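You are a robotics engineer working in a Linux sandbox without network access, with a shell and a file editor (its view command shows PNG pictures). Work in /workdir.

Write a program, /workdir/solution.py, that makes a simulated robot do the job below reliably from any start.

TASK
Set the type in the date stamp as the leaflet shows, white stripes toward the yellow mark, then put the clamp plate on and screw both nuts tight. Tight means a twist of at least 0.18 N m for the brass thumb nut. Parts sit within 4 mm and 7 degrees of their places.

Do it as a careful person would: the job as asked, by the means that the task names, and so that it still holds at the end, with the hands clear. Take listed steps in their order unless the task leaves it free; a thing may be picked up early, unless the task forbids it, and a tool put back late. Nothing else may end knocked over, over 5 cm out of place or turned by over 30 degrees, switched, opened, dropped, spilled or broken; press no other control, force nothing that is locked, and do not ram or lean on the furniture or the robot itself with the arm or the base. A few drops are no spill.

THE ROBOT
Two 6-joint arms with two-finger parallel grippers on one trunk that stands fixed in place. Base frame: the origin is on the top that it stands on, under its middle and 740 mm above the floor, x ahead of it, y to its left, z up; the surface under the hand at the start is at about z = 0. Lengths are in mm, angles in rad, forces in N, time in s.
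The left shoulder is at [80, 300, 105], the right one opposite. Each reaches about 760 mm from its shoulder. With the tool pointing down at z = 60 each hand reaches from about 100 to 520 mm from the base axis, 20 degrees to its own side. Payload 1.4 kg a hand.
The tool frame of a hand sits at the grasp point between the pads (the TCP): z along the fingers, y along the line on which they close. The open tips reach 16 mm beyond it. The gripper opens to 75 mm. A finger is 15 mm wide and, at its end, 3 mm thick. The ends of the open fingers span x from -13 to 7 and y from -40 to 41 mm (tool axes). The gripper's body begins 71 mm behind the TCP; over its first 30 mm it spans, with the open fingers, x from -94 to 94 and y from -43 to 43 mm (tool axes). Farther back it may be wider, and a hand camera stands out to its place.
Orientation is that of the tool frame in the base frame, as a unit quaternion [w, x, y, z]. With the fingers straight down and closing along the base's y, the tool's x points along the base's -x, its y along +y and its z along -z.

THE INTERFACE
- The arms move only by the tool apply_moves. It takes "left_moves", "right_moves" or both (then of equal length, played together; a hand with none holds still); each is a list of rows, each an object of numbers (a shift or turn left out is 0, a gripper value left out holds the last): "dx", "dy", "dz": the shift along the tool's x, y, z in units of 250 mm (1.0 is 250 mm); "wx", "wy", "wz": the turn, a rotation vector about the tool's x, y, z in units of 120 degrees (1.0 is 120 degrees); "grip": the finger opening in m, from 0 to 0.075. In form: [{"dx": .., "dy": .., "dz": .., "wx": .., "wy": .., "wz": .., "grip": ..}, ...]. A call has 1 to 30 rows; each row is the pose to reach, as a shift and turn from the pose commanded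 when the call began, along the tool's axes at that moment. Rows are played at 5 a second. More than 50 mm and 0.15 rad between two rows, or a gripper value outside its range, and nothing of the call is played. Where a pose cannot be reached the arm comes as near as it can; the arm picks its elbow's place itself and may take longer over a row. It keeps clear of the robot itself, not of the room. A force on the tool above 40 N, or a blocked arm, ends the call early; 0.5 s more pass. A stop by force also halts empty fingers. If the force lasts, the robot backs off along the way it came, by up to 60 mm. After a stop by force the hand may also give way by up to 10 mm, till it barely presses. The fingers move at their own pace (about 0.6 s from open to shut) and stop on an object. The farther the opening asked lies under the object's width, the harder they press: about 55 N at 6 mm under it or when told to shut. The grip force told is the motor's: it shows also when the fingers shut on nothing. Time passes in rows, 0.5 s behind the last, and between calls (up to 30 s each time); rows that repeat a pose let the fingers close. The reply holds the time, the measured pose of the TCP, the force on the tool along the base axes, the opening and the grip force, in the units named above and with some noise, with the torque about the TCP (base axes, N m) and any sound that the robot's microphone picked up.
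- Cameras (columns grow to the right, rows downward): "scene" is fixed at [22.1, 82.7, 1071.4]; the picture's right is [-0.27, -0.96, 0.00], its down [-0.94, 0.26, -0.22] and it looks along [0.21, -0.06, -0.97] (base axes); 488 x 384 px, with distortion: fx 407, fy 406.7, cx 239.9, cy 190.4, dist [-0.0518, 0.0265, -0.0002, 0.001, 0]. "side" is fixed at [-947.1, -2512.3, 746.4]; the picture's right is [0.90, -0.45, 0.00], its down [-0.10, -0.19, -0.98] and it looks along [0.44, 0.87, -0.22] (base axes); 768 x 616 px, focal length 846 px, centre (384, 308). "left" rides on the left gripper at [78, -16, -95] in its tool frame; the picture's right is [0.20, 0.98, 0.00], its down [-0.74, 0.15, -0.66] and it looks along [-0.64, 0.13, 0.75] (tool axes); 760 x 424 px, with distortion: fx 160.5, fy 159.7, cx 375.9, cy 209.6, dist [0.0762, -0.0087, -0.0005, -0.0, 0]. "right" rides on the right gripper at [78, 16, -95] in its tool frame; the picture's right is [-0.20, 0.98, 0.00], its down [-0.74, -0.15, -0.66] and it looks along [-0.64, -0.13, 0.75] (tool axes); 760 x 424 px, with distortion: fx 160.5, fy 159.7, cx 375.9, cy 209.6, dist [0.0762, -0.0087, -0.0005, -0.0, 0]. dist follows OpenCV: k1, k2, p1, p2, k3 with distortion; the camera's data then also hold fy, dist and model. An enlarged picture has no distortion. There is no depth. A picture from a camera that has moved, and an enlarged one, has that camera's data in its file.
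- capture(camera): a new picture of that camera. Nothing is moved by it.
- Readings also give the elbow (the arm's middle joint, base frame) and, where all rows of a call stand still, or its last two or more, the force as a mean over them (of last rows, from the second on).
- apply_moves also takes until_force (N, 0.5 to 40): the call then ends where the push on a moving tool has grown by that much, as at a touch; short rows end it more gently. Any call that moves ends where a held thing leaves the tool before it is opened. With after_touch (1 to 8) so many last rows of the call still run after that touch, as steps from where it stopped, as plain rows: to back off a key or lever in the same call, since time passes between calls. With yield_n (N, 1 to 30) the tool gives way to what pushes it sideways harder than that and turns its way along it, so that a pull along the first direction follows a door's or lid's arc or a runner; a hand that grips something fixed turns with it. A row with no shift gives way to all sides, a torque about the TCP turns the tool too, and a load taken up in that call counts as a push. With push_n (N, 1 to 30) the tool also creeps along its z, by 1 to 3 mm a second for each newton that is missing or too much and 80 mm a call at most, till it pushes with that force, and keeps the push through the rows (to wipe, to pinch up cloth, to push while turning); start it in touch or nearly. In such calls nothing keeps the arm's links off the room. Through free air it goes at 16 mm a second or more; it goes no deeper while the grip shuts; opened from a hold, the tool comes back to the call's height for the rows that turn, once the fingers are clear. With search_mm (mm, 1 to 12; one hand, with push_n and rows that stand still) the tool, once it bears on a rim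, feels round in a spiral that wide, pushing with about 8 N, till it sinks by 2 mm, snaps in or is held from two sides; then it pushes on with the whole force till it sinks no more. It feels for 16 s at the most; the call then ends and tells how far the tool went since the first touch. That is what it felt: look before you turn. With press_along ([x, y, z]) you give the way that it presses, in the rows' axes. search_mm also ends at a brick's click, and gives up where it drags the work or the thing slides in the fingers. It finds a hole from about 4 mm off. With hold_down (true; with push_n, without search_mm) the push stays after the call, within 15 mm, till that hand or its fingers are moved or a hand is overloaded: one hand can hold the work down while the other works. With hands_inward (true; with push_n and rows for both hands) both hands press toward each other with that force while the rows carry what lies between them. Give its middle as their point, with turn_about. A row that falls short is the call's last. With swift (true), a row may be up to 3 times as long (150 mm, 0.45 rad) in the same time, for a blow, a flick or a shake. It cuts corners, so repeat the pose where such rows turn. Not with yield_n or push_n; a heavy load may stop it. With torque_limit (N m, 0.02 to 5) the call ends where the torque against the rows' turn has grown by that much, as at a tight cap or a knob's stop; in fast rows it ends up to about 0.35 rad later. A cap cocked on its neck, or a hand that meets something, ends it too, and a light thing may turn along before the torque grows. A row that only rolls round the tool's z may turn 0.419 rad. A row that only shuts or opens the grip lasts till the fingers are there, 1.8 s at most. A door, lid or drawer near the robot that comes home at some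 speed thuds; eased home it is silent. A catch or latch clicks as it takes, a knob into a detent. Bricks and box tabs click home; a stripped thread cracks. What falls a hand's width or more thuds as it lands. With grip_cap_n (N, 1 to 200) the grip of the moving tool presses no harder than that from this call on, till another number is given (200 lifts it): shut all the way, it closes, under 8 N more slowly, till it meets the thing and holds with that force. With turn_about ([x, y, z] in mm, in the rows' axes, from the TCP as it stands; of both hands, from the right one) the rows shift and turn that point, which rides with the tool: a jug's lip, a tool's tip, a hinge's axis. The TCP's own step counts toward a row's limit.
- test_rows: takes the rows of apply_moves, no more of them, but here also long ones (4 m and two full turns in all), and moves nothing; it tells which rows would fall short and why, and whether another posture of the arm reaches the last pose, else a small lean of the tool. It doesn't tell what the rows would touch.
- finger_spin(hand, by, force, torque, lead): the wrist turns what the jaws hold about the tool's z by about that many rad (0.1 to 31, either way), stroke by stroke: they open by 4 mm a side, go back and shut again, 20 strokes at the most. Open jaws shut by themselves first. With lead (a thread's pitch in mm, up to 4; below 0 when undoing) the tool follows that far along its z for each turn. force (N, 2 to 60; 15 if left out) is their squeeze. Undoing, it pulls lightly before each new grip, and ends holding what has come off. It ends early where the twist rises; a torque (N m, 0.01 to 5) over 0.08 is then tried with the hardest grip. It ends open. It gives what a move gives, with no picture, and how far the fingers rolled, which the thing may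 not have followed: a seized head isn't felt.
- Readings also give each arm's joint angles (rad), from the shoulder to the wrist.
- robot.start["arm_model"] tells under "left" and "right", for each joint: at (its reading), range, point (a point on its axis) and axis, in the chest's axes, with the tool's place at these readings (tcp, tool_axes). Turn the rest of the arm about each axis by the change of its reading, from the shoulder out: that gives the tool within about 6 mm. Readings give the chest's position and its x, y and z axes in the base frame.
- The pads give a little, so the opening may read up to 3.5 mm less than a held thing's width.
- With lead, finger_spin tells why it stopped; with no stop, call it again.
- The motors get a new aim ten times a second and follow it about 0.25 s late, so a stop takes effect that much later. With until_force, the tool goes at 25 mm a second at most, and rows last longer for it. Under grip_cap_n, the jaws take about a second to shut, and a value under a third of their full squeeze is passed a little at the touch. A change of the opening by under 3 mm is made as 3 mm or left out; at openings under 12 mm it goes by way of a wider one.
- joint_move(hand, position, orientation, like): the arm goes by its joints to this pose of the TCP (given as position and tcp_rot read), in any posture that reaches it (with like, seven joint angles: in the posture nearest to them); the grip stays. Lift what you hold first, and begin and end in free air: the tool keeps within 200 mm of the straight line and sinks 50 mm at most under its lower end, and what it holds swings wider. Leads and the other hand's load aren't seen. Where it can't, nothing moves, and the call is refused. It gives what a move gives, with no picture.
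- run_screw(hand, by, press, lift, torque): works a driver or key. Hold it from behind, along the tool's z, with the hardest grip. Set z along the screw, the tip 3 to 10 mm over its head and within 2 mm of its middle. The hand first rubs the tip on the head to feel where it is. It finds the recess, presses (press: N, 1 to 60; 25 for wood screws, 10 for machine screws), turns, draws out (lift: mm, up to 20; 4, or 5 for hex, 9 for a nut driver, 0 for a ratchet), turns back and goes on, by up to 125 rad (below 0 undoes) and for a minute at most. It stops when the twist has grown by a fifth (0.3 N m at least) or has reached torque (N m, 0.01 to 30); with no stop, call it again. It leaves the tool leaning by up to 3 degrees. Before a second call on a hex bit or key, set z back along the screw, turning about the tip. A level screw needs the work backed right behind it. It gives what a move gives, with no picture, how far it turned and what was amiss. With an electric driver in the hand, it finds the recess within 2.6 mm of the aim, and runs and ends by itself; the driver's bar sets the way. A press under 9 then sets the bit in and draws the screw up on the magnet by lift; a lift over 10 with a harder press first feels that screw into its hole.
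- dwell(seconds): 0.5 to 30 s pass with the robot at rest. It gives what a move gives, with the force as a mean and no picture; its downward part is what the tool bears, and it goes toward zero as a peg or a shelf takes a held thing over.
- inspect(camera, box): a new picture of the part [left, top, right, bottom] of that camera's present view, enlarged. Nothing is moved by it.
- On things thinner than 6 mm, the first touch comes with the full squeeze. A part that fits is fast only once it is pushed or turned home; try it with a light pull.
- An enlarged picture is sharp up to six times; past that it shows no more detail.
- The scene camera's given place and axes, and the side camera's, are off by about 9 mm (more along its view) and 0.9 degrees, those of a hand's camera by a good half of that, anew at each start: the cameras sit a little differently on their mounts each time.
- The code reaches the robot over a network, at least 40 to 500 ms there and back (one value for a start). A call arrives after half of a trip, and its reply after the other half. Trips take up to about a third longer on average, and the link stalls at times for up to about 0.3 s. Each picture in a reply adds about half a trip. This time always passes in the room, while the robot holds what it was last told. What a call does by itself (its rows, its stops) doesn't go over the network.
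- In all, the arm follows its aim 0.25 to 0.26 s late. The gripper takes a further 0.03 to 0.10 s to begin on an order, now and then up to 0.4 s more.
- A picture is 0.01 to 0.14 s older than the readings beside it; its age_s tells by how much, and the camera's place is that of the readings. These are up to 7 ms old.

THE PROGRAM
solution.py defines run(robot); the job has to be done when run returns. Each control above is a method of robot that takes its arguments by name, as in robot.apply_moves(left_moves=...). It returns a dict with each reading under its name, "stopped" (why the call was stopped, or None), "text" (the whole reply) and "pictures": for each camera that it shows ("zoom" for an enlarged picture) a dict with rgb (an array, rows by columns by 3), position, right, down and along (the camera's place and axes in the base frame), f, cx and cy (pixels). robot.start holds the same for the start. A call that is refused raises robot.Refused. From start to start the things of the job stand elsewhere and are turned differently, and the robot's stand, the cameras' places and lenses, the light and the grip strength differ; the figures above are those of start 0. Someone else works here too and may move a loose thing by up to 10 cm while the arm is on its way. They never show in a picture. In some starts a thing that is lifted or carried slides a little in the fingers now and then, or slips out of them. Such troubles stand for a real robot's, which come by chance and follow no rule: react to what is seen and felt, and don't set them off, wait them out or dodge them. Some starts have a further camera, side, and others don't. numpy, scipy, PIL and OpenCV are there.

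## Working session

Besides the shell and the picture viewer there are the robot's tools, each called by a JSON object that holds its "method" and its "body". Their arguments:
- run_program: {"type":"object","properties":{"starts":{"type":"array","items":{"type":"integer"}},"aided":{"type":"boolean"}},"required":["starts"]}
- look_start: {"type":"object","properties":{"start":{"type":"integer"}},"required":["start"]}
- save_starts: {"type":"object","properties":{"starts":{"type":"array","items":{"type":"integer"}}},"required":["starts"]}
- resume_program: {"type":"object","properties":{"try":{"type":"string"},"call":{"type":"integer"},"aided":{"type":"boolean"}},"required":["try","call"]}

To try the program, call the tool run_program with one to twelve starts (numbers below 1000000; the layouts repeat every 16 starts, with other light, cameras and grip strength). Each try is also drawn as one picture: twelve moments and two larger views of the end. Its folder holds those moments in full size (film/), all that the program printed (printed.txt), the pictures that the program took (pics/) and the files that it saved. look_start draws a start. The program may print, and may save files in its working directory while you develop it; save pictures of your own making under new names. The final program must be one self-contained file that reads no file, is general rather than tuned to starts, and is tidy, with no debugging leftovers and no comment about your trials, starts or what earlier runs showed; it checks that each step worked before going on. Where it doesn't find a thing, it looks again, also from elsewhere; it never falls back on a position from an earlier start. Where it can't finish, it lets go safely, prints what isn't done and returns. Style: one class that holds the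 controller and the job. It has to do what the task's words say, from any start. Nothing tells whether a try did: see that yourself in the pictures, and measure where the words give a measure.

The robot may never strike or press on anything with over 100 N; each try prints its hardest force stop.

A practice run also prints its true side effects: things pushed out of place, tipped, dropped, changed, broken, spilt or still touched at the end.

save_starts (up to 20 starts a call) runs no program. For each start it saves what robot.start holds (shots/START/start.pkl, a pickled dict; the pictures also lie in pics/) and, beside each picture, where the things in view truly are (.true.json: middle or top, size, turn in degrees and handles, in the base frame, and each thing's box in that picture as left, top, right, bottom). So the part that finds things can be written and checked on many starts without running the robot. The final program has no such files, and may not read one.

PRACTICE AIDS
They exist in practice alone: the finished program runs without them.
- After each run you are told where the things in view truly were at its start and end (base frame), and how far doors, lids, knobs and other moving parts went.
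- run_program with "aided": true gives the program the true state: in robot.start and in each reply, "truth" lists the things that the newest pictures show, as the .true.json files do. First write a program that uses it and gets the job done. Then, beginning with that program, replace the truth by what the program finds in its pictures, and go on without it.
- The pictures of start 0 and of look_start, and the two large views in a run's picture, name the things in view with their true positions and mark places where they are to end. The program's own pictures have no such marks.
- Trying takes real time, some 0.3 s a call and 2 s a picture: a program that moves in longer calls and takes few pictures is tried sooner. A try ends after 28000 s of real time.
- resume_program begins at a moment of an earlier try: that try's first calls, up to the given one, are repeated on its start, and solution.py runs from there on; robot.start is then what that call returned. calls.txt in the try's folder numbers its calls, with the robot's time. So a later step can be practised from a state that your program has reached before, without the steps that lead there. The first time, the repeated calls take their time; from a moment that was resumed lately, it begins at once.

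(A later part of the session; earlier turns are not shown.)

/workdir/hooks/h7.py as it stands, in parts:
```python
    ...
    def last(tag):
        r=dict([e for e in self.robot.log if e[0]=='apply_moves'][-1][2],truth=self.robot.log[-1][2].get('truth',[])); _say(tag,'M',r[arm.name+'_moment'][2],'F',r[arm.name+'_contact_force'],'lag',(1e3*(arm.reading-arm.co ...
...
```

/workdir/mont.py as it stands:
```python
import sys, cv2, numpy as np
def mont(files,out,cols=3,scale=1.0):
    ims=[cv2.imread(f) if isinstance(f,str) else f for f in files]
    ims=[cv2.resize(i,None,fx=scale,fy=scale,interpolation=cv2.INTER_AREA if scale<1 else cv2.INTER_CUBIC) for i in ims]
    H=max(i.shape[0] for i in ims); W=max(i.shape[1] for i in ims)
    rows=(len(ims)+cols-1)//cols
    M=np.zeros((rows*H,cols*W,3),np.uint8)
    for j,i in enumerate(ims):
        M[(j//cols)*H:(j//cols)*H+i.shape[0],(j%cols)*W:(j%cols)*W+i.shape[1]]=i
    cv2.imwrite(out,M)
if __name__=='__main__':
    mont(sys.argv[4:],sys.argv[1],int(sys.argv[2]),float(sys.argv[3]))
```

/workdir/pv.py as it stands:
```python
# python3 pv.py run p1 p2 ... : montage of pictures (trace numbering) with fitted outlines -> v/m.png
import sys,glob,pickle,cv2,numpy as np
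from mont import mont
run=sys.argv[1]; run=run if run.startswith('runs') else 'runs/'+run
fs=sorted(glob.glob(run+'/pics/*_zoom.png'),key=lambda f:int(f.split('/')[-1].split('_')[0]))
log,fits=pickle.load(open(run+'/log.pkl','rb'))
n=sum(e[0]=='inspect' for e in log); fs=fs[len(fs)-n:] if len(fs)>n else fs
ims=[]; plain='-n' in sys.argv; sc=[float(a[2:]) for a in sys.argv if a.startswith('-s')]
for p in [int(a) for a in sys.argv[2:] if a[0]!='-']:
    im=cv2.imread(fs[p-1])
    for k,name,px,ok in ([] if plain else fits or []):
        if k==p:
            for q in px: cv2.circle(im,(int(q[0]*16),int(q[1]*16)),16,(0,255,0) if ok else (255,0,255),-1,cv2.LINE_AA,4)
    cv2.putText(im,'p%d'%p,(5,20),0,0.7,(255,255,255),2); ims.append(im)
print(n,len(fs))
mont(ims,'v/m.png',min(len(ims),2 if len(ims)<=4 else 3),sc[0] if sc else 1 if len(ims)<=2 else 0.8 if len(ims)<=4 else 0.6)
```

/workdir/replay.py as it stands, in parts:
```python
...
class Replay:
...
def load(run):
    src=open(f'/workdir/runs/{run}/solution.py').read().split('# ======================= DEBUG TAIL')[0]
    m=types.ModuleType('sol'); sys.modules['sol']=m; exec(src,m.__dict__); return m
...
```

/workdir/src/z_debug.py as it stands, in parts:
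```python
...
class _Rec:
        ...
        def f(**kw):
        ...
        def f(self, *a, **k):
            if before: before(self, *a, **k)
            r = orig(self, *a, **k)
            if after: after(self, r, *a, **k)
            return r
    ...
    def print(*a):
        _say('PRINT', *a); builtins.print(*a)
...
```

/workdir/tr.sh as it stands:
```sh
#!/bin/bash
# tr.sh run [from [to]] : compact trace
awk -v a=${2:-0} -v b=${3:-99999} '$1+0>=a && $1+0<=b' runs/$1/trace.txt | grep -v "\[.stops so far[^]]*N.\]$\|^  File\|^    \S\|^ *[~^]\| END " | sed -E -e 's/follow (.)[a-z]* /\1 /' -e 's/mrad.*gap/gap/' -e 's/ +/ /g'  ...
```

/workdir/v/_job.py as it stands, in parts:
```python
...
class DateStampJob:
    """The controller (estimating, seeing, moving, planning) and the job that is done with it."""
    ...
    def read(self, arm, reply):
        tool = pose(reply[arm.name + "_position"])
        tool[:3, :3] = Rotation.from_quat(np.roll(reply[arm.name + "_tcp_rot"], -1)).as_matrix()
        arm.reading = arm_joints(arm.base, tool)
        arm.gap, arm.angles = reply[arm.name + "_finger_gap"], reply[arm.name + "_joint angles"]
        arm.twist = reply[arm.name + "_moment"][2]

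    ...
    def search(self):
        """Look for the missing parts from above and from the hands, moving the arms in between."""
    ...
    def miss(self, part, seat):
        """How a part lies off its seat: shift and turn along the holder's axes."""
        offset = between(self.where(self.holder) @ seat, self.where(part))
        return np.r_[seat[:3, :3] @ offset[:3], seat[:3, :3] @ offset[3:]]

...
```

```bash
cd /workdir; W=120 ./tr.sh 061_start176 | grep -E "grip (left|right) 0 |INSTALL|hold \[" | cut -c1-100 | head -70; for r in 061_start173 061_start177 057_start160 056_start144; do echo $r; W=120 ./tr.sh $r | grep -E "grip (left|right) 0 " | awk '{printf "%s:%s ", substr($5,1,1), $7}' | cut -c1-200; echo;  W=150 ./tr.sh $r | grep -E "register" | cut -c1-150; done
```

```text
 70 p56 48.2 INSTALL red day call 70 offsets [array([ 2.2, -1. , 1. , 4.2, 0.7, -0.2]), array([ 0.4,
 85 p60 68.0 grip right 0 18.2
 88 p61 70.4 hold [ -0.7 7.4 25.2 114.6 -115.3 25.1]
 92 p62 80.3 hold [ -0.5 7.5 24.7 114.5 -115.3 25.1]
 106 p64 97.3 grip right 0 13.0
 109 p65 99.7 hold [ -3.3 0.3 28.8 0.2 178.8 -0.3]
 113 p67 103.5 hold [ -2.4 0.4 28. 0.3 179.7 -0.7]
 130 p70 131.0 INSTALL red month call 130 offsets [array([ 3.5, -0.6, 0.7, 4.1, 0.6, 0.1]), array([ 
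 141 p73 142.9 grip left 0 13.1
 144 p74 145.3 hold [ -4.2 -0.2 31.3 -0. -179.2 -0.2]
 147 p76 149.5 hold [ -4.1 -0.2 31.1 -0.1 -179.2 -0.2]
 160 p79 161.6 INSTALL red year call 160 offsets [array([ 2.7, -0.5, 0.9, 3.8, 1.1, -1.1]), array([ 
 170 p81 175.0 grip right 0 13.1
 173 p82 177.3 hold [ 3.2 -0.6 29.8 -178.4 0.5 19.8]
 175 p83 182.0 hold [ 2.5 -0.4 29.1 -178.6 0.4 19.5]
 187 p85 198.2 grip left 0 13.1
 190 p86 200.5 hold [ 5.7 0.2 31.6 179.8 -0.1 0.1]
 194 p88 208.4 hold [ 5.8 0.3 31.6 179.7 -0.2 0.1]
 206 p91 219.8 INSTALL red word call 206 offsets [array([ 2.6, -0.4, 0.8, 3.8, 1.2, -1.1]), array([ 
 215 p93 233.1 grip left 0 13.1
 218 p94 235.4 hold [ 4.5 0.3 30.7 179.8 -0. 0.9]
 222 p96 242.3 hold [ 4.5 0.3 30.6 179.7 -0.2 0.9]
 233 p99 255.6 INSTALL blue day call 233 offsets [array([ 2.5, -0.3, 0.7, 3.8, 1.2, -1.2]), array([ 
 243 p101 271.0 grip right 0 16.6
 254 p103 288.0 grip left 0 13.1
 257 p104 290.3 hold [ 4.8 0.1 30.3 179.9 -0.1 0.9]
 262 p106 295.0 hold [ 4.7 0.3 30.1 179.7 -0.2 1.2]
 275 p109 306.7 INSTALL blue month call 275 offsets [array([ 2.5, -0.2, 0.7, 3.8, 1.2, -1.2]), array
 286 p111 324.4 grip right 0 16.8
 298 p113 336.2 grip right 0 16.5
 310 p115 348.5 grip right 0 13.0
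 313 p116 350.9 hold [ -1.3 0.4 30.1 -0.3 -168.2 0.5]
 317 p118 356.9 hold [ -1. 0.3 29.6 -0.2 -167.9 0.4]
 340 p120 392.8 hold [ -0.9 0.3 29.6 -0.2 -167.6 0.4]
 354 p122 407.6 grip right 0 13.1
 357 p123 410.1 hold [ -3.1 0.7 30.9 0.4 178.7 -0.1]
 361 p125 414.5 hold [ -2.8 0.5 30.2 0.4 178.3 0.3]
 374 p128 426.6 INSTALL blue year call 374 offsets [array([ 2.4, -0.2, 0.6, 3.8, 1.2, -1.3]), array(
 382 p130 436.9 grip left 0 13.1
 385 p131 439.3 hold [ 4.5 0.3 32.4 179.8 0.1 0. ]
 390 p133 448.8 hold [ 4.4 0.4 32.4 179.8 -0.1 0.2]
 403 p136 460.4 INSTALL blue word call 403 offsets [array([ 2.5, -0.1, 0.5, 3.9, 1.2, -1.3]), array(
 413 p138 476.8 grip right 0 16.8
 423 p140 486.9 grip right 0 13.1
 426 p141 489.2 hold [ -4.7 0.5 30.4 -0.1 167.1 -0.7]
 430 p143 493.9 hold [ -4.2 0.5 29.7 -0.3 167. -0.6]
 452 p151 514.7 INSTALL clamp plate call 452 offsets [array([ 2.5, -0.1, 0.5, 3.9, 1.2, -1.3]), arra
 464 p153 528.5 grip right 0 57.4
 467 p154 530.8 hold [ -2. -0.2 17.3 179.6 -0.1 -0.2]
 470 p156 534.9 hold [ -2.2 -0.1 17.4 179.5 -0.1 -0.1]
 493 p159 581.5 hold [ -2.2 -0.1 17.4 179.4 0. -0.6]
 516 p162 629.0 hold [ -2.2 -0.1 17.3 179.3 0.1 -0.9]
 539 p164 680.0 hold [ -2.3 -0.1 17.2 179.3 0.1 -1.3]
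 552 p166 699.3 grip left 0 57.4
 555 p167 701.6 hold [ -0.4 0.2 16.6 0. -179.8 0.2]
 563 p171 713.7 hold [ -3.5 0.2 17.2 0.2 179.6 -0.5]
 587 p173 745.9 INSTALL nut 1 call 587 offsets [array([ 2.5, 0. , 0.4, 3.9, 1.2, -1.3]), array([ 2.6
 601 p175 762.6 grip right 0 24.2
 604 p176 764.9 hold [ 0.6 1.2 19.3 67.9 -165.3 0.8]
 607 p178 770.1 hold [ 1. 1.5 18.7 68. -165.7 0.4]
 611 p181 772.1 hold [ 1.2 1.6 18.3 68.1 -166. 0. ]
 615 p184 774.1 hold [ 1.4 1.7 18. 68.2 -166.2 -0.3]
 619 p187 776.0 hold [ 1.5 1.8 17.9 68.3 -166.3 -0.5]
 675 p207 856.7 grip right 0 24.8
 678 p208 859.0 hold [ 1.8 -0.4 17.7 -68.8 -165.6 0.5]
061_start173
l:13.0 l:13.0 l:13.0 l:13.0 l:13.0 l:13.0 l:13.0 l:13.0 l:57.4 l:24.8 l:24.8 l:24.8 l:24.4 l:24.3 l:24.1 l:24.1 l:24.1 l:24.3 l:24.4 l:24.6 l:24.6 l:24.3 l:24.1 l:24.4 l:24.6 l:24.8 l:24.8 l:24.6 l:24

 49 p41 28.1 register left [array([-0.7, -0.3, -0.8, -0.6, 2. , -2. ])] [ 5.1 -4.4 -2.3]
 56 p47 32.2 register left [array([-0.8, -0.2, -1. , -0.7, 2.1, -2.4])] [ 5.2 -3.9 -2.2]
 63 p52 37.9 register right [array([ 0.1, -0.2, -0.6, -0.2, -1.6, -1.6])] [-9.5 -0.9 8.6]
 71 p58 43.5 register right [array([-0. , 0.5, -0.6, -0.4, -1.6, -1.5])] [-9.6 -1.1 8.5]
061_start177
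r:13.2 l:13.2 r:13.2 r:13.2 l:13.2 r:13.2 r:13.2 r:13.2 r:13.2 l:57.4 r:24.6 r:24.6 r:24.6 r:24.1 r:24.1 r:24.4 r:24.6 r:24.6 r:24.6 r:24.4 l:24.1 l:24.1 l:24.4 l:24.6 l:24.6 l:24.6 l:24.6 l:24.4 l:24

 42 p35 17.7 register left [array([-0.2, -1.3, 0.3, -1.5, 1.6, -0.4])] [ 2.4 -5.3 -7.8]
 49 p41 20.2 register left [array([-0.3, -1. , 1.6, -3.9, 1.9, -0.7])] [ 2.1 -5.4 -8. ]
 57 p47 29.5 register right [array([-0.1, 0.9, -1.6, -0.2, -1.1, -2.5])] [ 5. 1.7 -2.5]
 65 p53 34.0 register right [array([-0.1, 1.2, -1.8, -0.2, -1.1, -2.5])] [ 4.8 1.8 -2.6]
057_start160
r:18.2 r:13.1 l:13.1 r:13.1 l:13.1 l:13.1 r:13.1 r:13.1 l:13.1 r:13.1 r:57.6 r:24.3 r:24.6 r:25.0 r:24.6 r:24.3 r:24.6 r:24.6 r:24.0 r:24.6 r:24.6 r:24.3 r:24.3 r:24.6 r:24.6 r:25.0 r:24.6 r:24.3 r:24

 36 p27 26.0 register left [array([ 1.3, 0.4, 1.2, 1. , 0.8, -0.2])] [-6.7 -0. 10. ]
 43 p33 33.6 register left [array([ 0.8, 0.7, 0.1, 3.4, 0.9, -1. ])] [-7.2 -0.3 9.7]
 49 p37 41.0 register right [array([ 0.9, -0.4, 0.3, 0.2, -0.6, -1.3])] [-2.5 -4. -1.5]
 55 p42 45.4 register right [array([ 1.7, -1.9, 0.7, -1. , -1.1, -0.4])] [-2.6 -4.7 -1.7]
056_start144
r:18.2 r:12.9 l:13.1 r:12.9 l:13.1 l:13.1 r:13.1 r:13.1 l:13.1 r:13.1 r:57.6 r:24.3 r:24.5 r:24.9 r:24.3 r:24.3 r:24.9 r:24.5 r:24.1 r:24.7 r:24.7 r:24.3 r:24.1 r:24.5 r:24.7 r:24.9 r:24.5 r:24.3 r:24

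 38 p29 27.4 register left [array([0.9, 0.4, 1.3, 1.9, 0.8, 0.4])] [-6.6 -0.1 3.9]
 45 p35 33.6 register left [array([-0.1, 0.7, -0.1, 3.5, 0.9, -0.9])] [-6.9 1.1 3.4]
 51 p39 41.2 register right [array([ 0.7, -1.2, -0.4, 1.7, -0.8, -1.2])] [-1. 0.9 -1.1]
 58 p45 44.8 register right [array([ 0.2, -3.2, 1.1, 0.5, -0.5, -1.2])] [-0.7 0.1 -1. ]
```

```bash
cd /workdir; python3 pv.py 061_start176 46 52 100 101 34 40 -s0.7
```

```text
378 378
```

View /workdir/v/m.png

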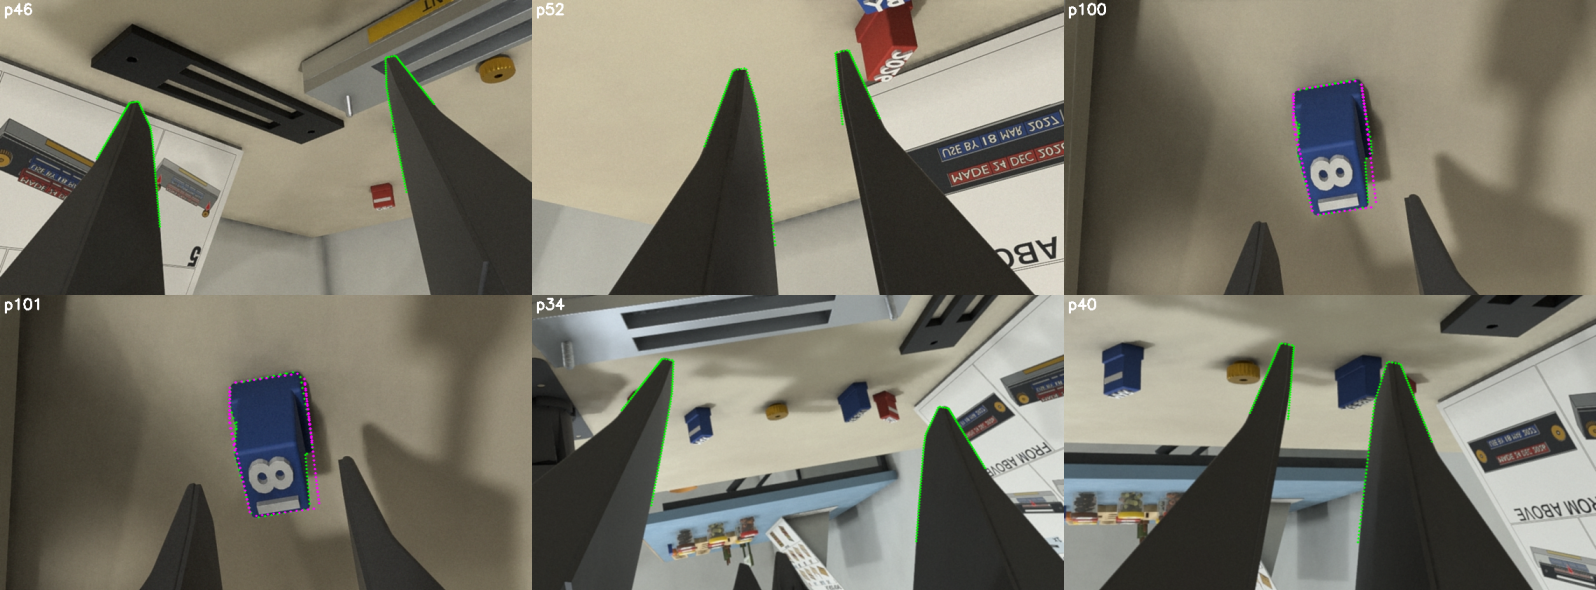

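```bash
cd /workdir; W=130 ./tr.sh 061_start176 113 130 | cut -c1-130; W=130 ./tr.sh 061_start176 317 337 | cut -c1-130;  W=130 ./tr.sh 061_start176 458 492 | cut -c1-130
```

```text
 113 p67 103.5 fit red day right sup 0.95 share 0.50 surp 1.1 [-0.4 0.1 0.8 0.2 -0.9 0.1]
 113 p67 103.5 hold [ -2.4 0.4 28. 0.3 179.7 -0.7]
 114 p67 105.4 r [236. -93.1 73.8] err [-0.9 -0.9 -0.4] gap 13.0 F [1.0, 0.2, 1.1] M 0.04
 114 p67 105.4 miss red day [-0.99 -0.86 25.62 -0.22 -0.11 -0.27]
 115 p67 106.8 r [236.7 -91.8 61.6] err [-0.2 0.4 0.4] gap 13.0 F [0.4, 1.4, 1.2] M -0.01
 116 p68 106.8 fit holder right sup 0.95 share 0.62 surp 1.2 [-0.2 -0.4 0.5 0.1 -0.3 0.2]
 116 p68 106.8 holder right True [ 232.2 -109. 0.3 -0.3 0. 7.3]
 118 p68 108.9 settle right [0.1 0.4 0.4] [-0. -0.1 -0.2] lag [ 0. 8. -5. 7. 6. 6.]
 119 p68 110.1 r [238.2 -92.7 53.4] err [1.4 0. 0.7] gap 13.0 F [-0.1, 0.4, 1.2] M 0.01
 119 p68 110.1 miss red day [ 1.4 -0.19 5.19 -0.02 -0.1 -0.18]
 120 p68 111.4 r [237.7 -91.7 51.8] err [0.8 1. 4.6] gap 13.0 F [1.7, 1.8, 7.0] M 0.03
 120 p68 111.4 miss red day [ 1. 0.82 3.59 -0.02 -0.1 -0.07]
 121 p68 115.9 r [237.9 -92.2 52.1] err [1.1 0.5 4.9] gap 13.0 F [2.1, 3.6, 3.3] M -0.01
 121 p68 115.9 miss red day [ 1.26 0.29 3.92 -0.03 -0.33 -0.07]
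 122 p68 119.7 r [236.8 -91.4 52.4] err [0. 1.3 5.2] gap 13.0 F [3.4, 2.3, 3.6] M 0.05
 122 p68 119.7 miss red day [ 0.18 1.5 4.21 0.44 -0.01 0.17]
 123 p68 120.8 r [236.5 -90.9 55.7] err [-0.3 0.2 0.3] gap 13.0 F [0.4, -1.5, -1.9] M 0.04
 124 p68 121.7 settle right [0.3 0.1 0.5] [-0. -0. -0.3] lag [ 1. 9. -6. -6. 10. 8.]
 126 p68 128.2 r [238. -91.8 52.3] err [1.2 0.9 5. ] gap 13.0 F [2.3, 1.9, 2.8] M 0.06
 126 p68 128.2 miss red day [ 1.65 0.7 4.07 -0.04 -0.67 0.27]
 126 p68 128.2 miss red day [ 1.65 0.7 4.07 -0.04 -0.67 0.27]
 127 p68 129.5 grip right 23.0 22.7
 128 p68 131.0 r [237.9 -96.8 92.5] err [ 0.1 -0.8 0.2] gap 23.0 F [0.2, -0.2, -2.0] M 0.04
 129 p69 131.0 fit holder right sup 1.00 share 0.74 surp 0.6 [-0.6 -0.6 0.5 0. 0. -0.1]
 129 p69 131.0 holder right True [ 232.3 -109.1 0.3 -0.3 0. 7.3]
 130 p70 131.0 fit red day right sup 0.98 share 0.50 surp 6.1 [ 1.8 -0.7 1.6 -0.2 0.5 -0.1]
 130 p70 131.0 look right red day True [10.6 14.5 21.4 -0.2 0.6 -0. ] facing 5.0
 130 p70 131.0 > recover left
 130 p70 131.0 > recover right
 130 p70 131.0 miss red day [ 1.55 -0.54 1.45 -0.23 0.59 -0.03]
 130 p70 131.0 INSTALL red month call 130 offsets [array([ 3.5, -0.6, 0.7, 4.1, 0.6, 0.1]), array([ 2.2, -0.7, -0.7, -0.4, -0.3, 0
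 130 p70 131.0 plan red month ('left', array([ -5. , -0. , 31.5, 0. , 180. , -0. ]), 14)
 130 p70 131.0 > pick red month
 130 p70 131.0 > park right
 317 p118 356.9 fit blue month right sup 0.96 share 0.51 surp 0.4 [-0.2 0.1 0.6 -0.1 -0.4 -0. ]
 317 p118 356.9 hold [ -1. 0.3 29.6 -0.2 -167.9 0.4]
 318 p118 358.6 r [ 208.7 -125.4 75.6] err [ 0.2 1. -0.5] gap 13.0 F [0.2, 1.0, 0.3] M -0.02
 318 p118 358.6 miss blue month [-6.66 0.91 25.47 -0.11 -0.07 0.2 ]
 319 p118 360.1 r [ 214.6 -125.4 63. ] err [-0.8 0.1 -0.1] gap 13.0 F [-1.3, 0.7, 3.2] M 0.01
 320 p119 360.1 fit holder right sup 0.97 share 0.53 surp 0.9 [ 1. -0.4 0.3 0.1 -0. -0.3]
 320 p119 360.1 holder right True [ 228.7 -109.2 0.4 -0.3 0.2 7.9]
 323 p119 363.0 settle right [ 0.1 -0.4 0.9] [0. 0.1 0. ] lag [ 3. 5. 7. 7. 10. -4.]
 324 p119 364.4 r [ 214. -125.2 61.9] err [-1.5 0.4 7.4] gap 13.1 F [0.9, 1.8, 7.9] M 0.06
 324 p119 364.4 miss blue month [-1.62 0.65 11.85 0.21 0.27 -0.46]
 325 p119 365.3 r [ 211.8 -125.8 64. ] err [-2. -0.7 -0.9] gap 13.1 F [0.2, -0.6, -1.3] M -0.05
 327 p119 367.0 settle right [ 0.2 -0.4 0.8] [ 0. 0.1 -0.1] lag [ 5. 13. -10. -2. -6. -1.]
 329 p119 373.0 r [ 212. -125.8 59. ] err [-3.5 -0.3 4.4] gap 13.0 F [1.2, 1.8, 3.5] M -0.02
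 329 p119 373.0 miss blue month [-3.93 0.41 8.86 0.46 0.73 -0.36]
 330 p119 374.1 r [ 211.3 -125.1 62.4] err [-0.2 0.6 0.4] gap 13.0 F [-1.5, -1.2, -1.4] M -0.01
 331 p119 374.9 settle right [-0.4 0.3 -0.2] [-0. -0. 0.1] lag [ 5. -6. 5. 4. 14. 4.]
 332 p119 379.0 r [ 211.1 -126.4 59.3] err [-4.4 -0.8 4.7] gap 13.0 F [-2.8, -1.1, 2.9] M -0.05
 332 p119 379.0 miss blue month [-5.13 -0.12 9.19 0.27 1.21 -0.22]
 333 p119 380.1 r [ 209.4 -125.7 62. ] err [-1.1 0.6 -0.3] gap 13.0 F [4.8, 1.6, 0.4] M -0.01
 335 p119 381.9 settle right [ 0.2 0.3 -0.2] [-0.1 0.1 -0.2] lag [ 4. -11. 13. -5. 12. 13.]
 337 p119 388.2 r [ 211.8 -124.9 59.3] err [-3.7 0.7 4.8] gap 13.0 F [-2.3, -2.5, 2.0] M -0.08
 337 p119 388.2 miss blue month [-4.22 1.74 9.24 1.17 1.28 -0.3 ]
 337 p119 388.2 miss blue month [-4.22 1.74 9.24 1.17 1.28 -0.3 ]
 337 p119 388.2 PRINT Trouble: the blue month doesn't go into its slot.
 337 p119 388.2 > recover left
 337 p119 388.2 > recover right
 458 p153 522.2 r [ 429.3 -117.1 28.3] err [ 0.5 -0.7 1.4] gap 74.1 F [0.2, 0.3, 1.5] M 0.03
 459 p153 523.5 r [ 428.9 -116.7 21. ] err [ 0.1 -0.3 4.7] gap 74.1 F [1.8, 1.4, 4.6] M 0.04
 463 p153 526.9 settle right [ 0.4 -0.3 4. ] [-0.3 -0. -0.2] lag [ -1. -46. -38. 56. -10. 12.]
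 464 p153 528.5 grip right 0 57.4
 465 p153 529.5 r [ 426. -115.8 21.5] err [-2.7 0.6 -2.8] gap 57.4 F [-4.5, -3.4, -1.6] M -0.07
 466 p153 530.8 r [ 426.6 -114.9 48.9] err [-2.1 1.5 -9.4] gap 57.4 F [4.0, 2.1, -2.0] M 0.0
 467 p154 530.8 fit clamp plate right sup 0.75 share 0.82 surp 4.3 [ 1.8 0.3 2.5 0.4 -0.2 0.1]
 467 p154 530.8 hold [ -2. -0.2 17.3 179.6 -0.1 -0.2]
 467 p154 530.8 plan clamp plate {'seated': np.True_, 'place': array([ 0., 0., 30., 0., 0., 180.])}
 467 p154 530.8 > fit_plate right
 468 p154 534.9 r [ 238.5 -149.3 88. ] err [ 0.8 -0.3 -3.9] gap 57.4 F [1.9, 0.4, 1.0] M -0.01
 469 p155 534.9 fit holder right sup 0.99 share 0.39 surp 0.4 [ 1.3 -0.3 -0.2 -0. -0.1 -0.2]
 469 p155 534.9 holder right True [ 229.9 -110.3 0.4 -0.3 0.2 8.2]
 470 p156 534.9 fit clamp plate right sup 0.77 share 0.82 surp 0.1 [ 0.1 0. -0.1 0.1 0.1 -0. ]
 470 p156 534.9 hold [ -2.2 -0.1 17.4 179.5 -0.1 -0.1]
 471 p156 537.0 r [ 235.1 -116.2 77.9] err [ 1.7 1.2 -2.9] gap 57.4 F [-2.4, -2.9, -2.1] M 0.09
 472 p157 537.0 fit holder right sup 0.98 share 0.33 surp 1.2 [ 0.3 0.2 1. 0. 0.1 -0. ]
 472 p157 537.0 look right holder True [ 230.1 -110.2 0.4 -0.3 0.2 8.2] facing 6.0
 473 p157 538.8 r [ 232.1 -109.7 76.6] err [-0.3 -0.3 -0.2] gap 57.4 F [-0.7, -2.6, -2.0] M 0.04
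 475 p157 540.5 settle right [ 0.1 -0. -1.3] [-0.1 -0.2 -0.1] lag [ -3. 17. -6. 0. -12. 5.]
 476 p157 542.0 r [ 232.3 -109.4 63.8] err [-0.1 0. -2. ] gap 57.4 F [1.4, -0.2, -0.6] M -0.05
 476 p157 542.0 miss clamp plate [-0.12 -0.02 15.96 -0.24 0.17 0.04]
 477 p157 543.0 r [ 231.9 -109.7 57.4] err [-0.4 -0.3 -1.4] gap 57.4 F [1.3, -0.1, -0.8] M -0.02
 477 p157 543.0 miss clamp plate [-0.52 -0.26 9.62 -0.24 0.17 0.04]
 478 p157 544.5 r [ 230.6 -110. 51.2] err [-1.7 -0.5 4.4] gap 57.4 F [1.6, 0.9, 6.0] M -0.06
 478 p157 544.5 miss clamp plate [-1.83 -0.25 3.38 -0. 0.27 0.04]
 479 p157 545.6 r [ 230.1 -109.9 52.6] err [-0.5 0.1 -1.6] gap 57.4 F [-1.7, -2.1, -4.1] M -0.03
 480 p157 546.4 settle right [-0.3 0.4 -0.2] [-0.3 0.1 0.1] lag [ -3. -5. 19. -12. 1. 4.]
 481 p157 551.1 r [ 231.4 -109.7 51. ] err [-0.9 -0.1 4.2] gap 57.4 F [-4.0, -2.9, 1.1] M -0.09
 481 p157 551.1 miss clamp plate [-0.99 0.06 3.2 0.33 0.25 0.04]
 482 p157 554.8 r [ 233. -109.1 51.1] err [0.7 0.4 4.3] gap 57.4 F [3.0, 1.4, 3.6] M -0.06
 482 p157 554.8 miss clamp plate [ 0.74 0.31 3.33 -0.02 -0.07 -0.19]
 483 p157 556.6 r [ 232.1 -108.5 51.2] err [-0.3 1. 4.4] gap 57.4 F [1.6, 0.4, 1.6] M -0.1
 483 p157 556.6 miss clamp plate [-0.07 1.02 3.43 -0.02 -0.18 -0.08]
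 485 p157 563.6 r [ 233.1 -109.9 51.2] err [ 0.8 -0.4 4.4] gap 57.4 F [-1.7, -1.7, -0.2] M 0.02
 485 p157 563.6 miss clamp plate [ 0.83 -0.54 3.43 -0.15 -0.29 0.14]
 487 p157 569.5 r [ 232.6 -108.7 51.5] err [0.3 0.8 4.7] gap 57.4 F [-3.3, -3.2, 1.2] M 0.0
 487 p157 569.5 miss clamp plate [ 0.4 0.92 3.75 0.66 -0.11 0.04]
 489 p157 578.9 r [ 232.7 -109.6 51.2] err [ 0.4 -0.1 4.4] gap 57.4 F [4.7, 2.4, 3.8] M 0.12
 489 p157 578.9 miss clamp plate [ 0.35 -0.06 3.42 0.44 0.13 0.16]
 489 p157 578.9 PRINT Trouble: the clamp plate doesn't go down over the type and the studs.
 489 p157 578.9 > recover left
 489 p157 578.9 > recover right
 490 p157 580.4 r [ 232.9 -109.4 87. ] err [ 0.2 0.2 -3. ] gap 57.4 F [-0.4, -0.7, -4.7] M 0.02
 490 p157 580.4 plan clamp plate {'seated': np.True_, 'place': array([ 0., 0., 30., 0., 0., 180.])}
 490 p157 580.4 > fit_plate right
 491 p157 581.5 r [ 239.3 -149.3 90. ] err [ 1.2 -0.4 -2. ] gap 57.4 F [2.8, 2.2, -1.0] M -0.05
 492 p158 581.5 fit holder right sup 1.00 share 0.36 surp 1.7 [-0.2 -1.8 -0.4 -0.2 -0. -0.3]
 492 p158 581.5 holder right True [ 229.9 -110.4 0.4 -0.3 0.2 8.2]
```

{"method": "save_starts", "body": {"starts": [172,173,174,175,176,177,178,179,180,181,182,183]}}

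```text
shots/172: start.pkl, pics/000_scene.true.json, pics/000_right.true.json, pics/000_left.true.json, pics/000_side.true.json
shots/173: start.pkl, pics/000_scene.true.json, pics/000_right.true.json, pics/000_left.true.json, pics/000_side.true.json
shots/174: start.pkl, pics/000_scene.true.json, pics/000_right.true.json, pics/000_left.true.json, pics/000_side.true.json
shots/175: start.pkl, pics/000_scene.true.json, pics/000_right.true.json, pics/000_left.true.json, pics/000_side.true.json
shots/176: start.pkl, pics/000_scene.true.json, pics/000_right.true.json, pics/000_left.true.json, pics/000_side.true.json
shots/177: start.pkl, pics/000_scene.true.json, pics/000_right.true.json, pics/000_left.true.json, pics/000_side.true.json
shots/178: start.pkl, pics/000_scene.true.json, pics/000_right.true.json, pics/000_left.true.json, pics/000_side.true.json
shots/179: start.pkl, pics/000_scene.true.json, pics/000_right.true.json, pics/000_left.true.json, pics/000_side.true.json
shots/180: start.pkl, pics/000_scene.true.json, pics/000_right.true.json, pics/000_left.true.json, pics/000_side.true.json
shots/181: start.pkl, pics/000_scene.true.json, pics/000_right.true.json, pics/000_left.true.json, pics/000_side.true.json
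shots/182: start.pkl, pics/000_scene.true.json, pics/000_right.true.json, pics/000_left.true.json, pics/000_side.true.json
shots/183: start.pkl, pics/000_scene.true.json, pics/000_right.true.json, pics/000_left.true.json, pics/000_side.true.json
```

```bash
cd /workdir; cat > tip1.py <<'EOF'
import sys; from replay import *
run=sys.argv[1]; J=load(run); R=Replay(run); j=J.DateStampJob(R); C=J.DateStampJob; ab=C.absorb
np.set_printoptions(precision=2,suppress=True,linewidth=200)
def p6(M): return np.r_[M[:3,3],np.degrees(J.Rotation.from_matrix(M[:3,:3]).as_rotvec())]
def absorb(self,part,cam,fit):
    ab(self,part,cam,fit); a=cam.parent
    if a is not None and a.name==sys.argv[2] and (part.name=='fingertips' or R.p%6==0):
        sd=np.sqrt(np.diag(self.covariance[cam.state,cam.state]))
        print(R.p,part.name[:10],'cam err (own axes)',p6(np.linalg.inv(a.mount)@cam.local),'sd',sd[:3],np.degrees(sd[3:]),'tcp in cam',np.linalg.inv(cam.local)[:3,3])
C.absorb=absorb
try: j.run()
except End as e: print(e)
EOF
python3 tip1.py 061_start176 right 2>&1 | grep -v Trouble | head -30
python3 - <<'EOF'
import cv2,pickle,glob,numpy as np
run='runs/061_start176'; fs=sorted(glob.glob(run+'/pics/*_zoom.png'),key=lambda f:int(f.split('/')[-1].split('_')[0])); log,fits=pickle.load(open(run+'/log.pkl','rb'))
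out=[]
for p,cs in((46,[(193,150),(563,85)]),(52,[(298,105),(446,78)])):
    im=cv2.imread(fs[p-1]); px=[f[2] for f in fits if f[0]==p][0]
    for c in cs:
        x0,y0=c[0]-40,c[1]-25; z=cv2.resize(im[y0:y0+100,x0:x0+80],None,fx=5,fy=5,interpolation=cv2.INTER_CUBIC)
        for q in px: cv2.circle(z,(int((q[0]-x0+.5)*5),int((q[1]-y0+.5)*5)),1,(0,255,0),-1)
        out.append(z)
cv2.imwrite('v/m.png',np.hstack(out))
EOF
```

```text
46 fingertips cam err (own axes) [ -1.14  -0.08 -11.37  -0.14   0.     0.26] sd [0.89 0.85 0.22] [0.34 0.32 0.16] tcp in cam [  1.18  -2.79 135.25]
48 blue word  cam err (own axes) [ -1.4   -0.3  -11.39  -0.24   0.1    0.24] sd [0.86 0.83 0.22] [0.33 0.32 0.16] tcp in cam [  1.21  -2.79 135.28]
52 fingertips cam err (own axes) [ -1.74  -0.2  -11.41  -0.23   0.23   0.24] sd [0.45 0.78 0.21] [0.31 0.18 0.12] tcp in cam [  1.24  -2.87 135.3 ]
54 blue month cam err (own axes) [ -1.83   0.09 -11.53  -0.12   0.27   0.25] sd [0.43 0.65 0.2 ] [0.26 0.17 0.12] tcp in cam [  1.24  -2.91 135.43]
60 red day bl cam err (own axes) [ -1.75  -0.07 -11.58  -0.19   0.24   0.25] sd [0.38 0.48 0.2 ] [0.19 0.15 0.11] tcp in cam [  1.24  -2.92 135.47]
66 holder cam err (own axes) [ -1.49  -0.6  -11.45  -0.39   0.13   0.24] sd [0.36 0.45 0.2 ] [0.17 0.14 0.11] tcp in cam [  1.21  -2.86 135.33]
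114 blue month cam err (own axes) [ -1.52  -1.09 -11.5   -0.59   0.15   0.25] sd [0.33 0.37 0.19] [0.14 0.13 0.1 ] tcp in cam [  1.22  -2.83 135.37]
120 blue month cam err (own axes) [ -1.48  -1.19 -11.43  -0.62   0.13   0.26] sd [0.32 0.36 0.19] [0.14 0.12 0.1 ] tcp in cam [  1.21  -2.81 135.31]
126 holder cam err (own axes) [ -1.44  -1.27 -11.39  -0.65   0.12   0.27] sd [0.31 0.35 0.19] [0.14 0.12 0.1 ] tcp in cam [  1.2   -2.79 135.27]
138 blue word  cam err (own axes) [ -1.46  -1.18 -11.43  -0.61   0.13   0.27] sd [0.3  0.34 0.19] [0.13 0.12 0.1 ] tcp in cam [  1.21  -2.8  135.3 ]
144 holder cam err (own axes) [ -1.43  -1.27 -11.38  -0.64   0.11   0.25] sd [0.29 0.33 0.19] [0.13 0.11 0.1 ] tcp in cam [  1.21  -2.78 135.26]
156 clamp plat cam err (own axes) [ -1.43  -1.22 -11.39  -0.62   0.11   0.26] sd [0.29 0.31 0.18] [0.12 0.11 0.09] tcp in cam [  1.21  -2.77 135.26]
162 clamp plat cam err (own axes) [ -1.47  -1.19 -11.39  -0.61   0.13   0.27] sd [0.29 0.31 0.18] [0.12 0.11 0.09] tcp in cam [  1.21  -2.77 135.27]
174 nut 1 cam err (own axes) [ -1.49  -1.18 -11.41  -0.6    0.13   0.26] sd [0.28 0.3  0.18] [0.12 0.11 0.09] tcp in cam [  1.21  -2.78 135.29]
diverged at 611: inspect vs apply_moves
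```

View /workdir/v/m.png

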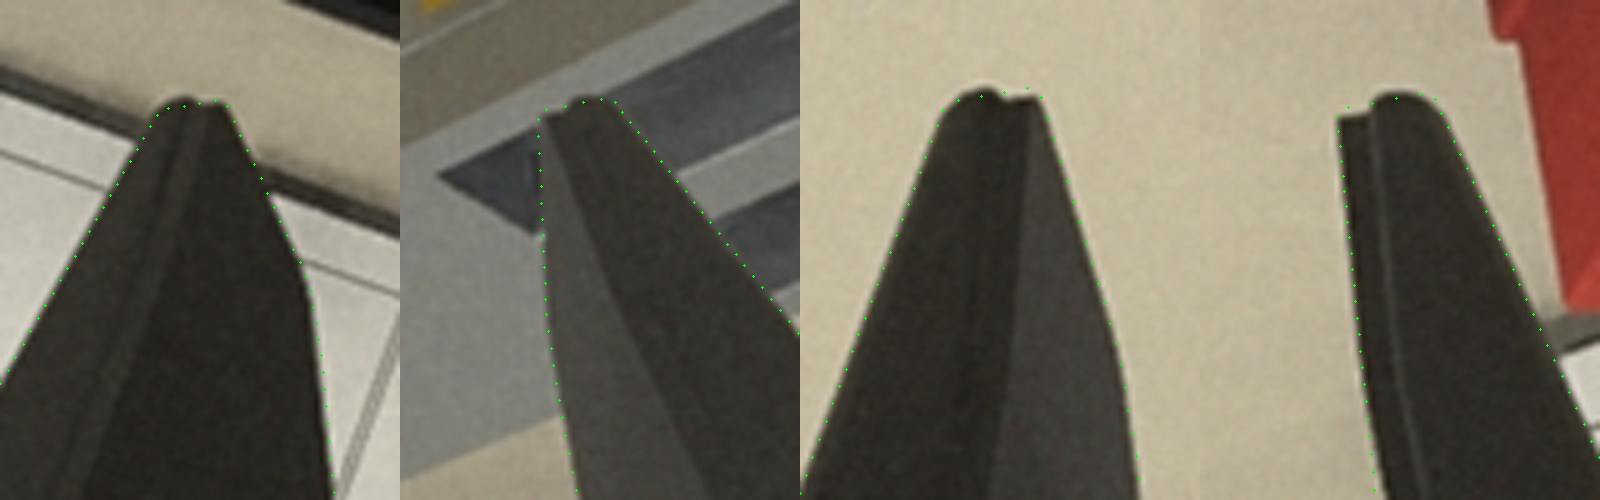

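```bash
cd /workdir; cat > bias.py <<'EOF'
import glob,re,numpy as np,sys
np.set_printoptions(precision=1,suppress=True,linewidth=200)
num=lambda s:np.array([float(x) for x in re.findall(r'-?\d+\.?\d*(?:e-?\d+)?',s)])
rows=[]
for run in sorted(sum([glob.glob('runs/%s_*'%b) for b in sys.argv[1:]],[])):
    L=open(run+'/trace.txt').read().split('\n'); off={}; miss={'left':[],'right':[]}; tab={'left':[],'right':[]}; arm=None; last=None; pl=False
    for l in L:
        m=re.search(r'register (\w+) .*\] (\[.*\])$',l)
        if m: s=1 if m[1]=='left' else -1; off[m[1]]=num(m[2])@np.array([-0.643,0.1335*s,0.7543])
        m=re.search(r'> insert_block (\w+)',l)
        if m: arm=m[1]; last=None
        m=re.search(r'miss .* block (\[.*\])',l)
        if m and arm: last=num(m[1])
        if arm and ' grip ' in l:
            if last is not None and last[2]<6: miss[arm].append(last[2])
            arm=None
    for h in off:
        if len(miss[h])>=1: rows.append((off[h],np.median(miss[h]),np.min(miss[h]),len(miss[h]),run[5:],h))
rows.sort()
for r in rows[:14]+rows[-14:]: print('%.1f  med %.1f min %.1f n%d %s %s'%r)
a=np.array([r[:2] for r in rows]); print(len(a),'sd off',a[:,0].std(),'mean',a[:,0].mean(),'corr',np.corrcoef(a.T)[0,1],np.polyfit(*a.T,1).round(3).tolist())
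EOF
python3 bias.py 043 044 045 046 056 057 061
```

```text
-11.5  med 1.8 min 0.7 n3 061_start176 right
-11.4  med 0.1 min -1.2 n4 045_start128 left
-11.3  med -0.7 min -1.1 n8 056_start154 left
-8.8  med -0.6 min -0.7 n2 045_start135 left
-8.4  med -1.1 min -1.8 n5 061_start176 left
-8.3  med -0.2 min -0.9 n8 046_start138 left
-8.1  med -0.3 min -0.3 n2 061_start177 left
-7.3  med -0.6 min -1.2 n8 045_start137 left
-7.2  med -0.4 min -1.4 n8 061_start174 left
-6.8  med -0.3 min -1.2 n8 046_start130 left
-5.8  med -0.9 min -1.9 n8 061_start179 left
-5.5  med -0.5 min -1.2 n8 061_start173 left
-5.4  med 0.3 min 0.1 n2 057_start156 left
-5.4  med 0.1 min -0.9 n5 056_start149 right
6.6  med -0.5 min -1.2 n6 061_start183 right
7.1  med -0.9 min -1.5 n8 046_start136 left
7.1  med -0.9 min -1.8 n4 056_start144 left
7.2  med 0.2 min -0.6 n2 056_start145 left
7.2  med -1.0 min -1.2 n3 056_start151 left
7.3  med -0.9 min -1.0 n8 056_start147 left
7.5  med -0.6 min -1.0 n8 061_start178 left
10.1  med -0.6 min -1.5 n8 057_start163 left
10.3  med -0.8 min -1.4 n8 057_start164 left
11.1  med -0.8 min -1.4 n8 046_start132 left
11.6  med -0.9 min -1.6 n8 046_start143 left
11.9  med -0.4 min -1.8 n4 057_start160 left
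12.1  med 0.0 min -0.6 n8 057_start157 left
19.1  med -0.2 min -0.9 n8 061_start175 left
70 sd off 6.321384812994013 mean 0.5652882857142858 corr -0.21546881774391496 [-0.016, -0.425]
```

```bash
cd /workdir; cat > bias2.py <<'EOF'
import glob,re,numpy as np,sys
np.set_printoptions(precision=1,suppress=True,linewidth=200)
num=lambda s:np.array([float(x) for x in re.findall(r'-?\d+\.?\d*(?:e-?\d+)?',s)])
rows=[]
for run in sorted(sum([glob.glob('runs/%s_*'%b) for b in sys.argv[1:]],[])):
    L=open(run+'/trace.txt').read().split('\n'); off={}; inn={'left':[],'right':[]}; tab={'left':[],'right':[]}; part=None; st=None; g=False
    for l in L:
        m=re.search(r'register (\w+) .*\] (\[.*\])$',l)
        if m: s=1 if m[1]=='left' else -1; off[m[1]]=num(m[2])@np.array([-0.643,0.1335*s,0.7543])
        m=re.search(r'> pick (.*)',l)
        if m: part=m[1]; g=False
        m=re.search(r'settle (\w+) (\[.*?\])',l)
        if m: st=num(m[2])
        m=re.search(r'grip (\w+) 0 ',l)
        if m and part:
            g=True
            if 'plate' in part: tab[m[1]].append(st[2])
        m=re.search(r'fit (.*) (left|right) sup .* (\[.*\])',l)
        if m and g and m[1]==part:
            if 'block' in part: inn[m[2]].append(num(m[3])[2])
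            part=None; g=False
    for h in off:
        if inn[h]: rows.append((off[h],np.median(inn[h]),len(inn[h]),np.array(tab[h]),run[5:],h))
rows.sort(key=lambda r:r[0])
for r in rows[:12]+rows[-12:]: print('%.1f  innov %.1f n%d table %s %s %s'%r)
a=np.array([r[:2] for r in rows]); print(len(a),'corr',np.corrcoef(a.T)[0,1],np.polyfit(*a.T,1).round(3).tolist(), 'sd',a[:,1].std())
b=np.array([(r[0],r[3][0]) for r in rows if len(r[3])]); print(len(b),'corr',np.corrcoef(b.T)[0,1],np.sort(b[:,1]))
print([(round(r[1],1),r[4],r[5],round(r[0],1)) for r in sorted(rows,key=lambda r:-abs(r[1]))[:8]])
EOF
python3 bias2.py 043 044 045 046 056 057 061; cat runs/061_start176/pics/000_right.json; echo; cat runs/061_start176/pics/000_left.json; echo; cat runs/061_start176/pics/*046_zoom.json runs/056_start144/pics/000_right.json
```

```text
-11.5  innov 2.7 n6 table [4.] 061_start176 right
-11.4  innov 0.3 n4 table [] 045_start128 left
-11.3  innov 0.3 n9 table [0.6] 056_start154 left
-8.8  innov 0.8 n3 table [] 045_start135 left
-8.4  innov 0.1 n5 table [1.1] 061_start176 left
-8.3  innov 0.4 n9 table [-0.3] 046_start138 left
-8.1  innov 0.3 n2 table [1.2] 061_start177 left
-7.3  innov 0.3 n10 table [0.8] 045_start137 left
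-7.2  innov 0.5 n10 table [1.1] 061_start174 left
-6.8  innov 0.2 n9 table [1.9] 046_start130 left
-6.0  innov 0.3 n1 table [] 061_start174 right
-5.8  innov 0.1 n10 table [1.8] 061_start179 left
7.3  innov 0.3 n11 table [1.8] 056_start147 left
7.3  innov 0.7 n3 table [1.] 045_start131 right
7.5  innov 0.4 n9 table [0.6] 061_start178 left
10.1  innov 0.4 n10 table [2.] 057_start163 left
10.3  innov 0.3 n10 table [-0.3 -0.2] 057_start164 left
11.1  innov 0.3 n9 table [-0.3] 046_start132 left
11.2  innov 0.0 n1 table [] 056_start148 right
11.6  innov 0.2 n9 table [0.5] 046_start143 left
11.9  innov -0.1 n4 table [] 057_start160 left
12.1  innov 0.2 n9 table [0.4] 057_start157 left
13.2  innov -0.3 n2 table [] 057_start171 right
19.1  innov 0.5 n9 table [0.4] 061_start175 left
87 corr -0.20937292083753142 [-0.013, 0.329] sd 0.38517496920640837
53 corr -0.1708472363965887 [-1.9 -1.  -0.8 -0.7 -0.7 -0.3 -0.3 -0.3 -0.3 -0.1  0.  -0.  -0.   0.1  0.1  0.2  0.3  0.3  0.3  0.4  0.4  0.5  0.5  0.6  0.6  0.6  0.6  0.7  0.7  0.8  0.9  0.9  1.   1.   1.1  1.1  1.1  1.1  1.2
  1.2  1.2  1.3  1.3  1.3  1.5  1.7  1.8  1.8  1.9  1.9  1.9  2.   4. ]
[(np.float64(2.7), '061_start176', 'right', np.float64(-11.5)), (np.float64(1.6), '046_start139', 'right', np.float64(-5.3)), (np.float64(1.0), '045_start131', 'left', np.float64(0.3)), (np.float64(0.9), '061_start179', 'right', np.float64(-1.5)), (np.float64(0.9), '056_start145', 'right', np.float64(-0.1)), (np.float64(0.8), '045_start135', 'left', np.float64(-8.8)), (np.float64(0.8), '056_start151', 'left', np.float64(7.2)), (np.float64(0.7), '057_start158', 'right', np.float64(2.8))]
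{"position": [325.1, -280.5, 213.5], "right": [0.2069, 0.9783, 0.003], "down": [0.7602, -0.1627, 0.629], "along": [0.6159, -0.1278, -0.7774], "f": 160.5, "cx": 375.9, "cy": 209.6, "fy": 159.7, "dist": [0.0762, -0.0087, -0.0005, -0.0, 0], "model": "radial", "age_s": 0.043}
{"position": [321.5, 280.0, 202.6], "right": [-0.2064, 0.9784, -0.0025], "down": [0.7453, 0.1588, 0.6476], "along": [0.634, 0.1317, -0.762], "f": 160.5, "cx": 375.9, "cy": 209.6, "fy": 159.7, "dist": [0.0762, -0.0087, -0.0005, -0.0, 0], "model": "radial", "age_s": 0.044}
{"position": [322.0, -279.7, 218.2], "right": [0.2066, 0.9784, 0.0025], "down": [0.7607, -0.1622, 0.6286], "along": [0.6154, -0.1279, -0.7777], "f": 160.5, "cx": 375.9, "cy": 209.6, "fy": 159.7, "dist": [0.0762, -0.0087, -0.0005, -0.0, 0], "model": "radial", "age_s": 0.027}cat: 'runs/061_start176/pics/*046_zoom.json': No such file or directory
```

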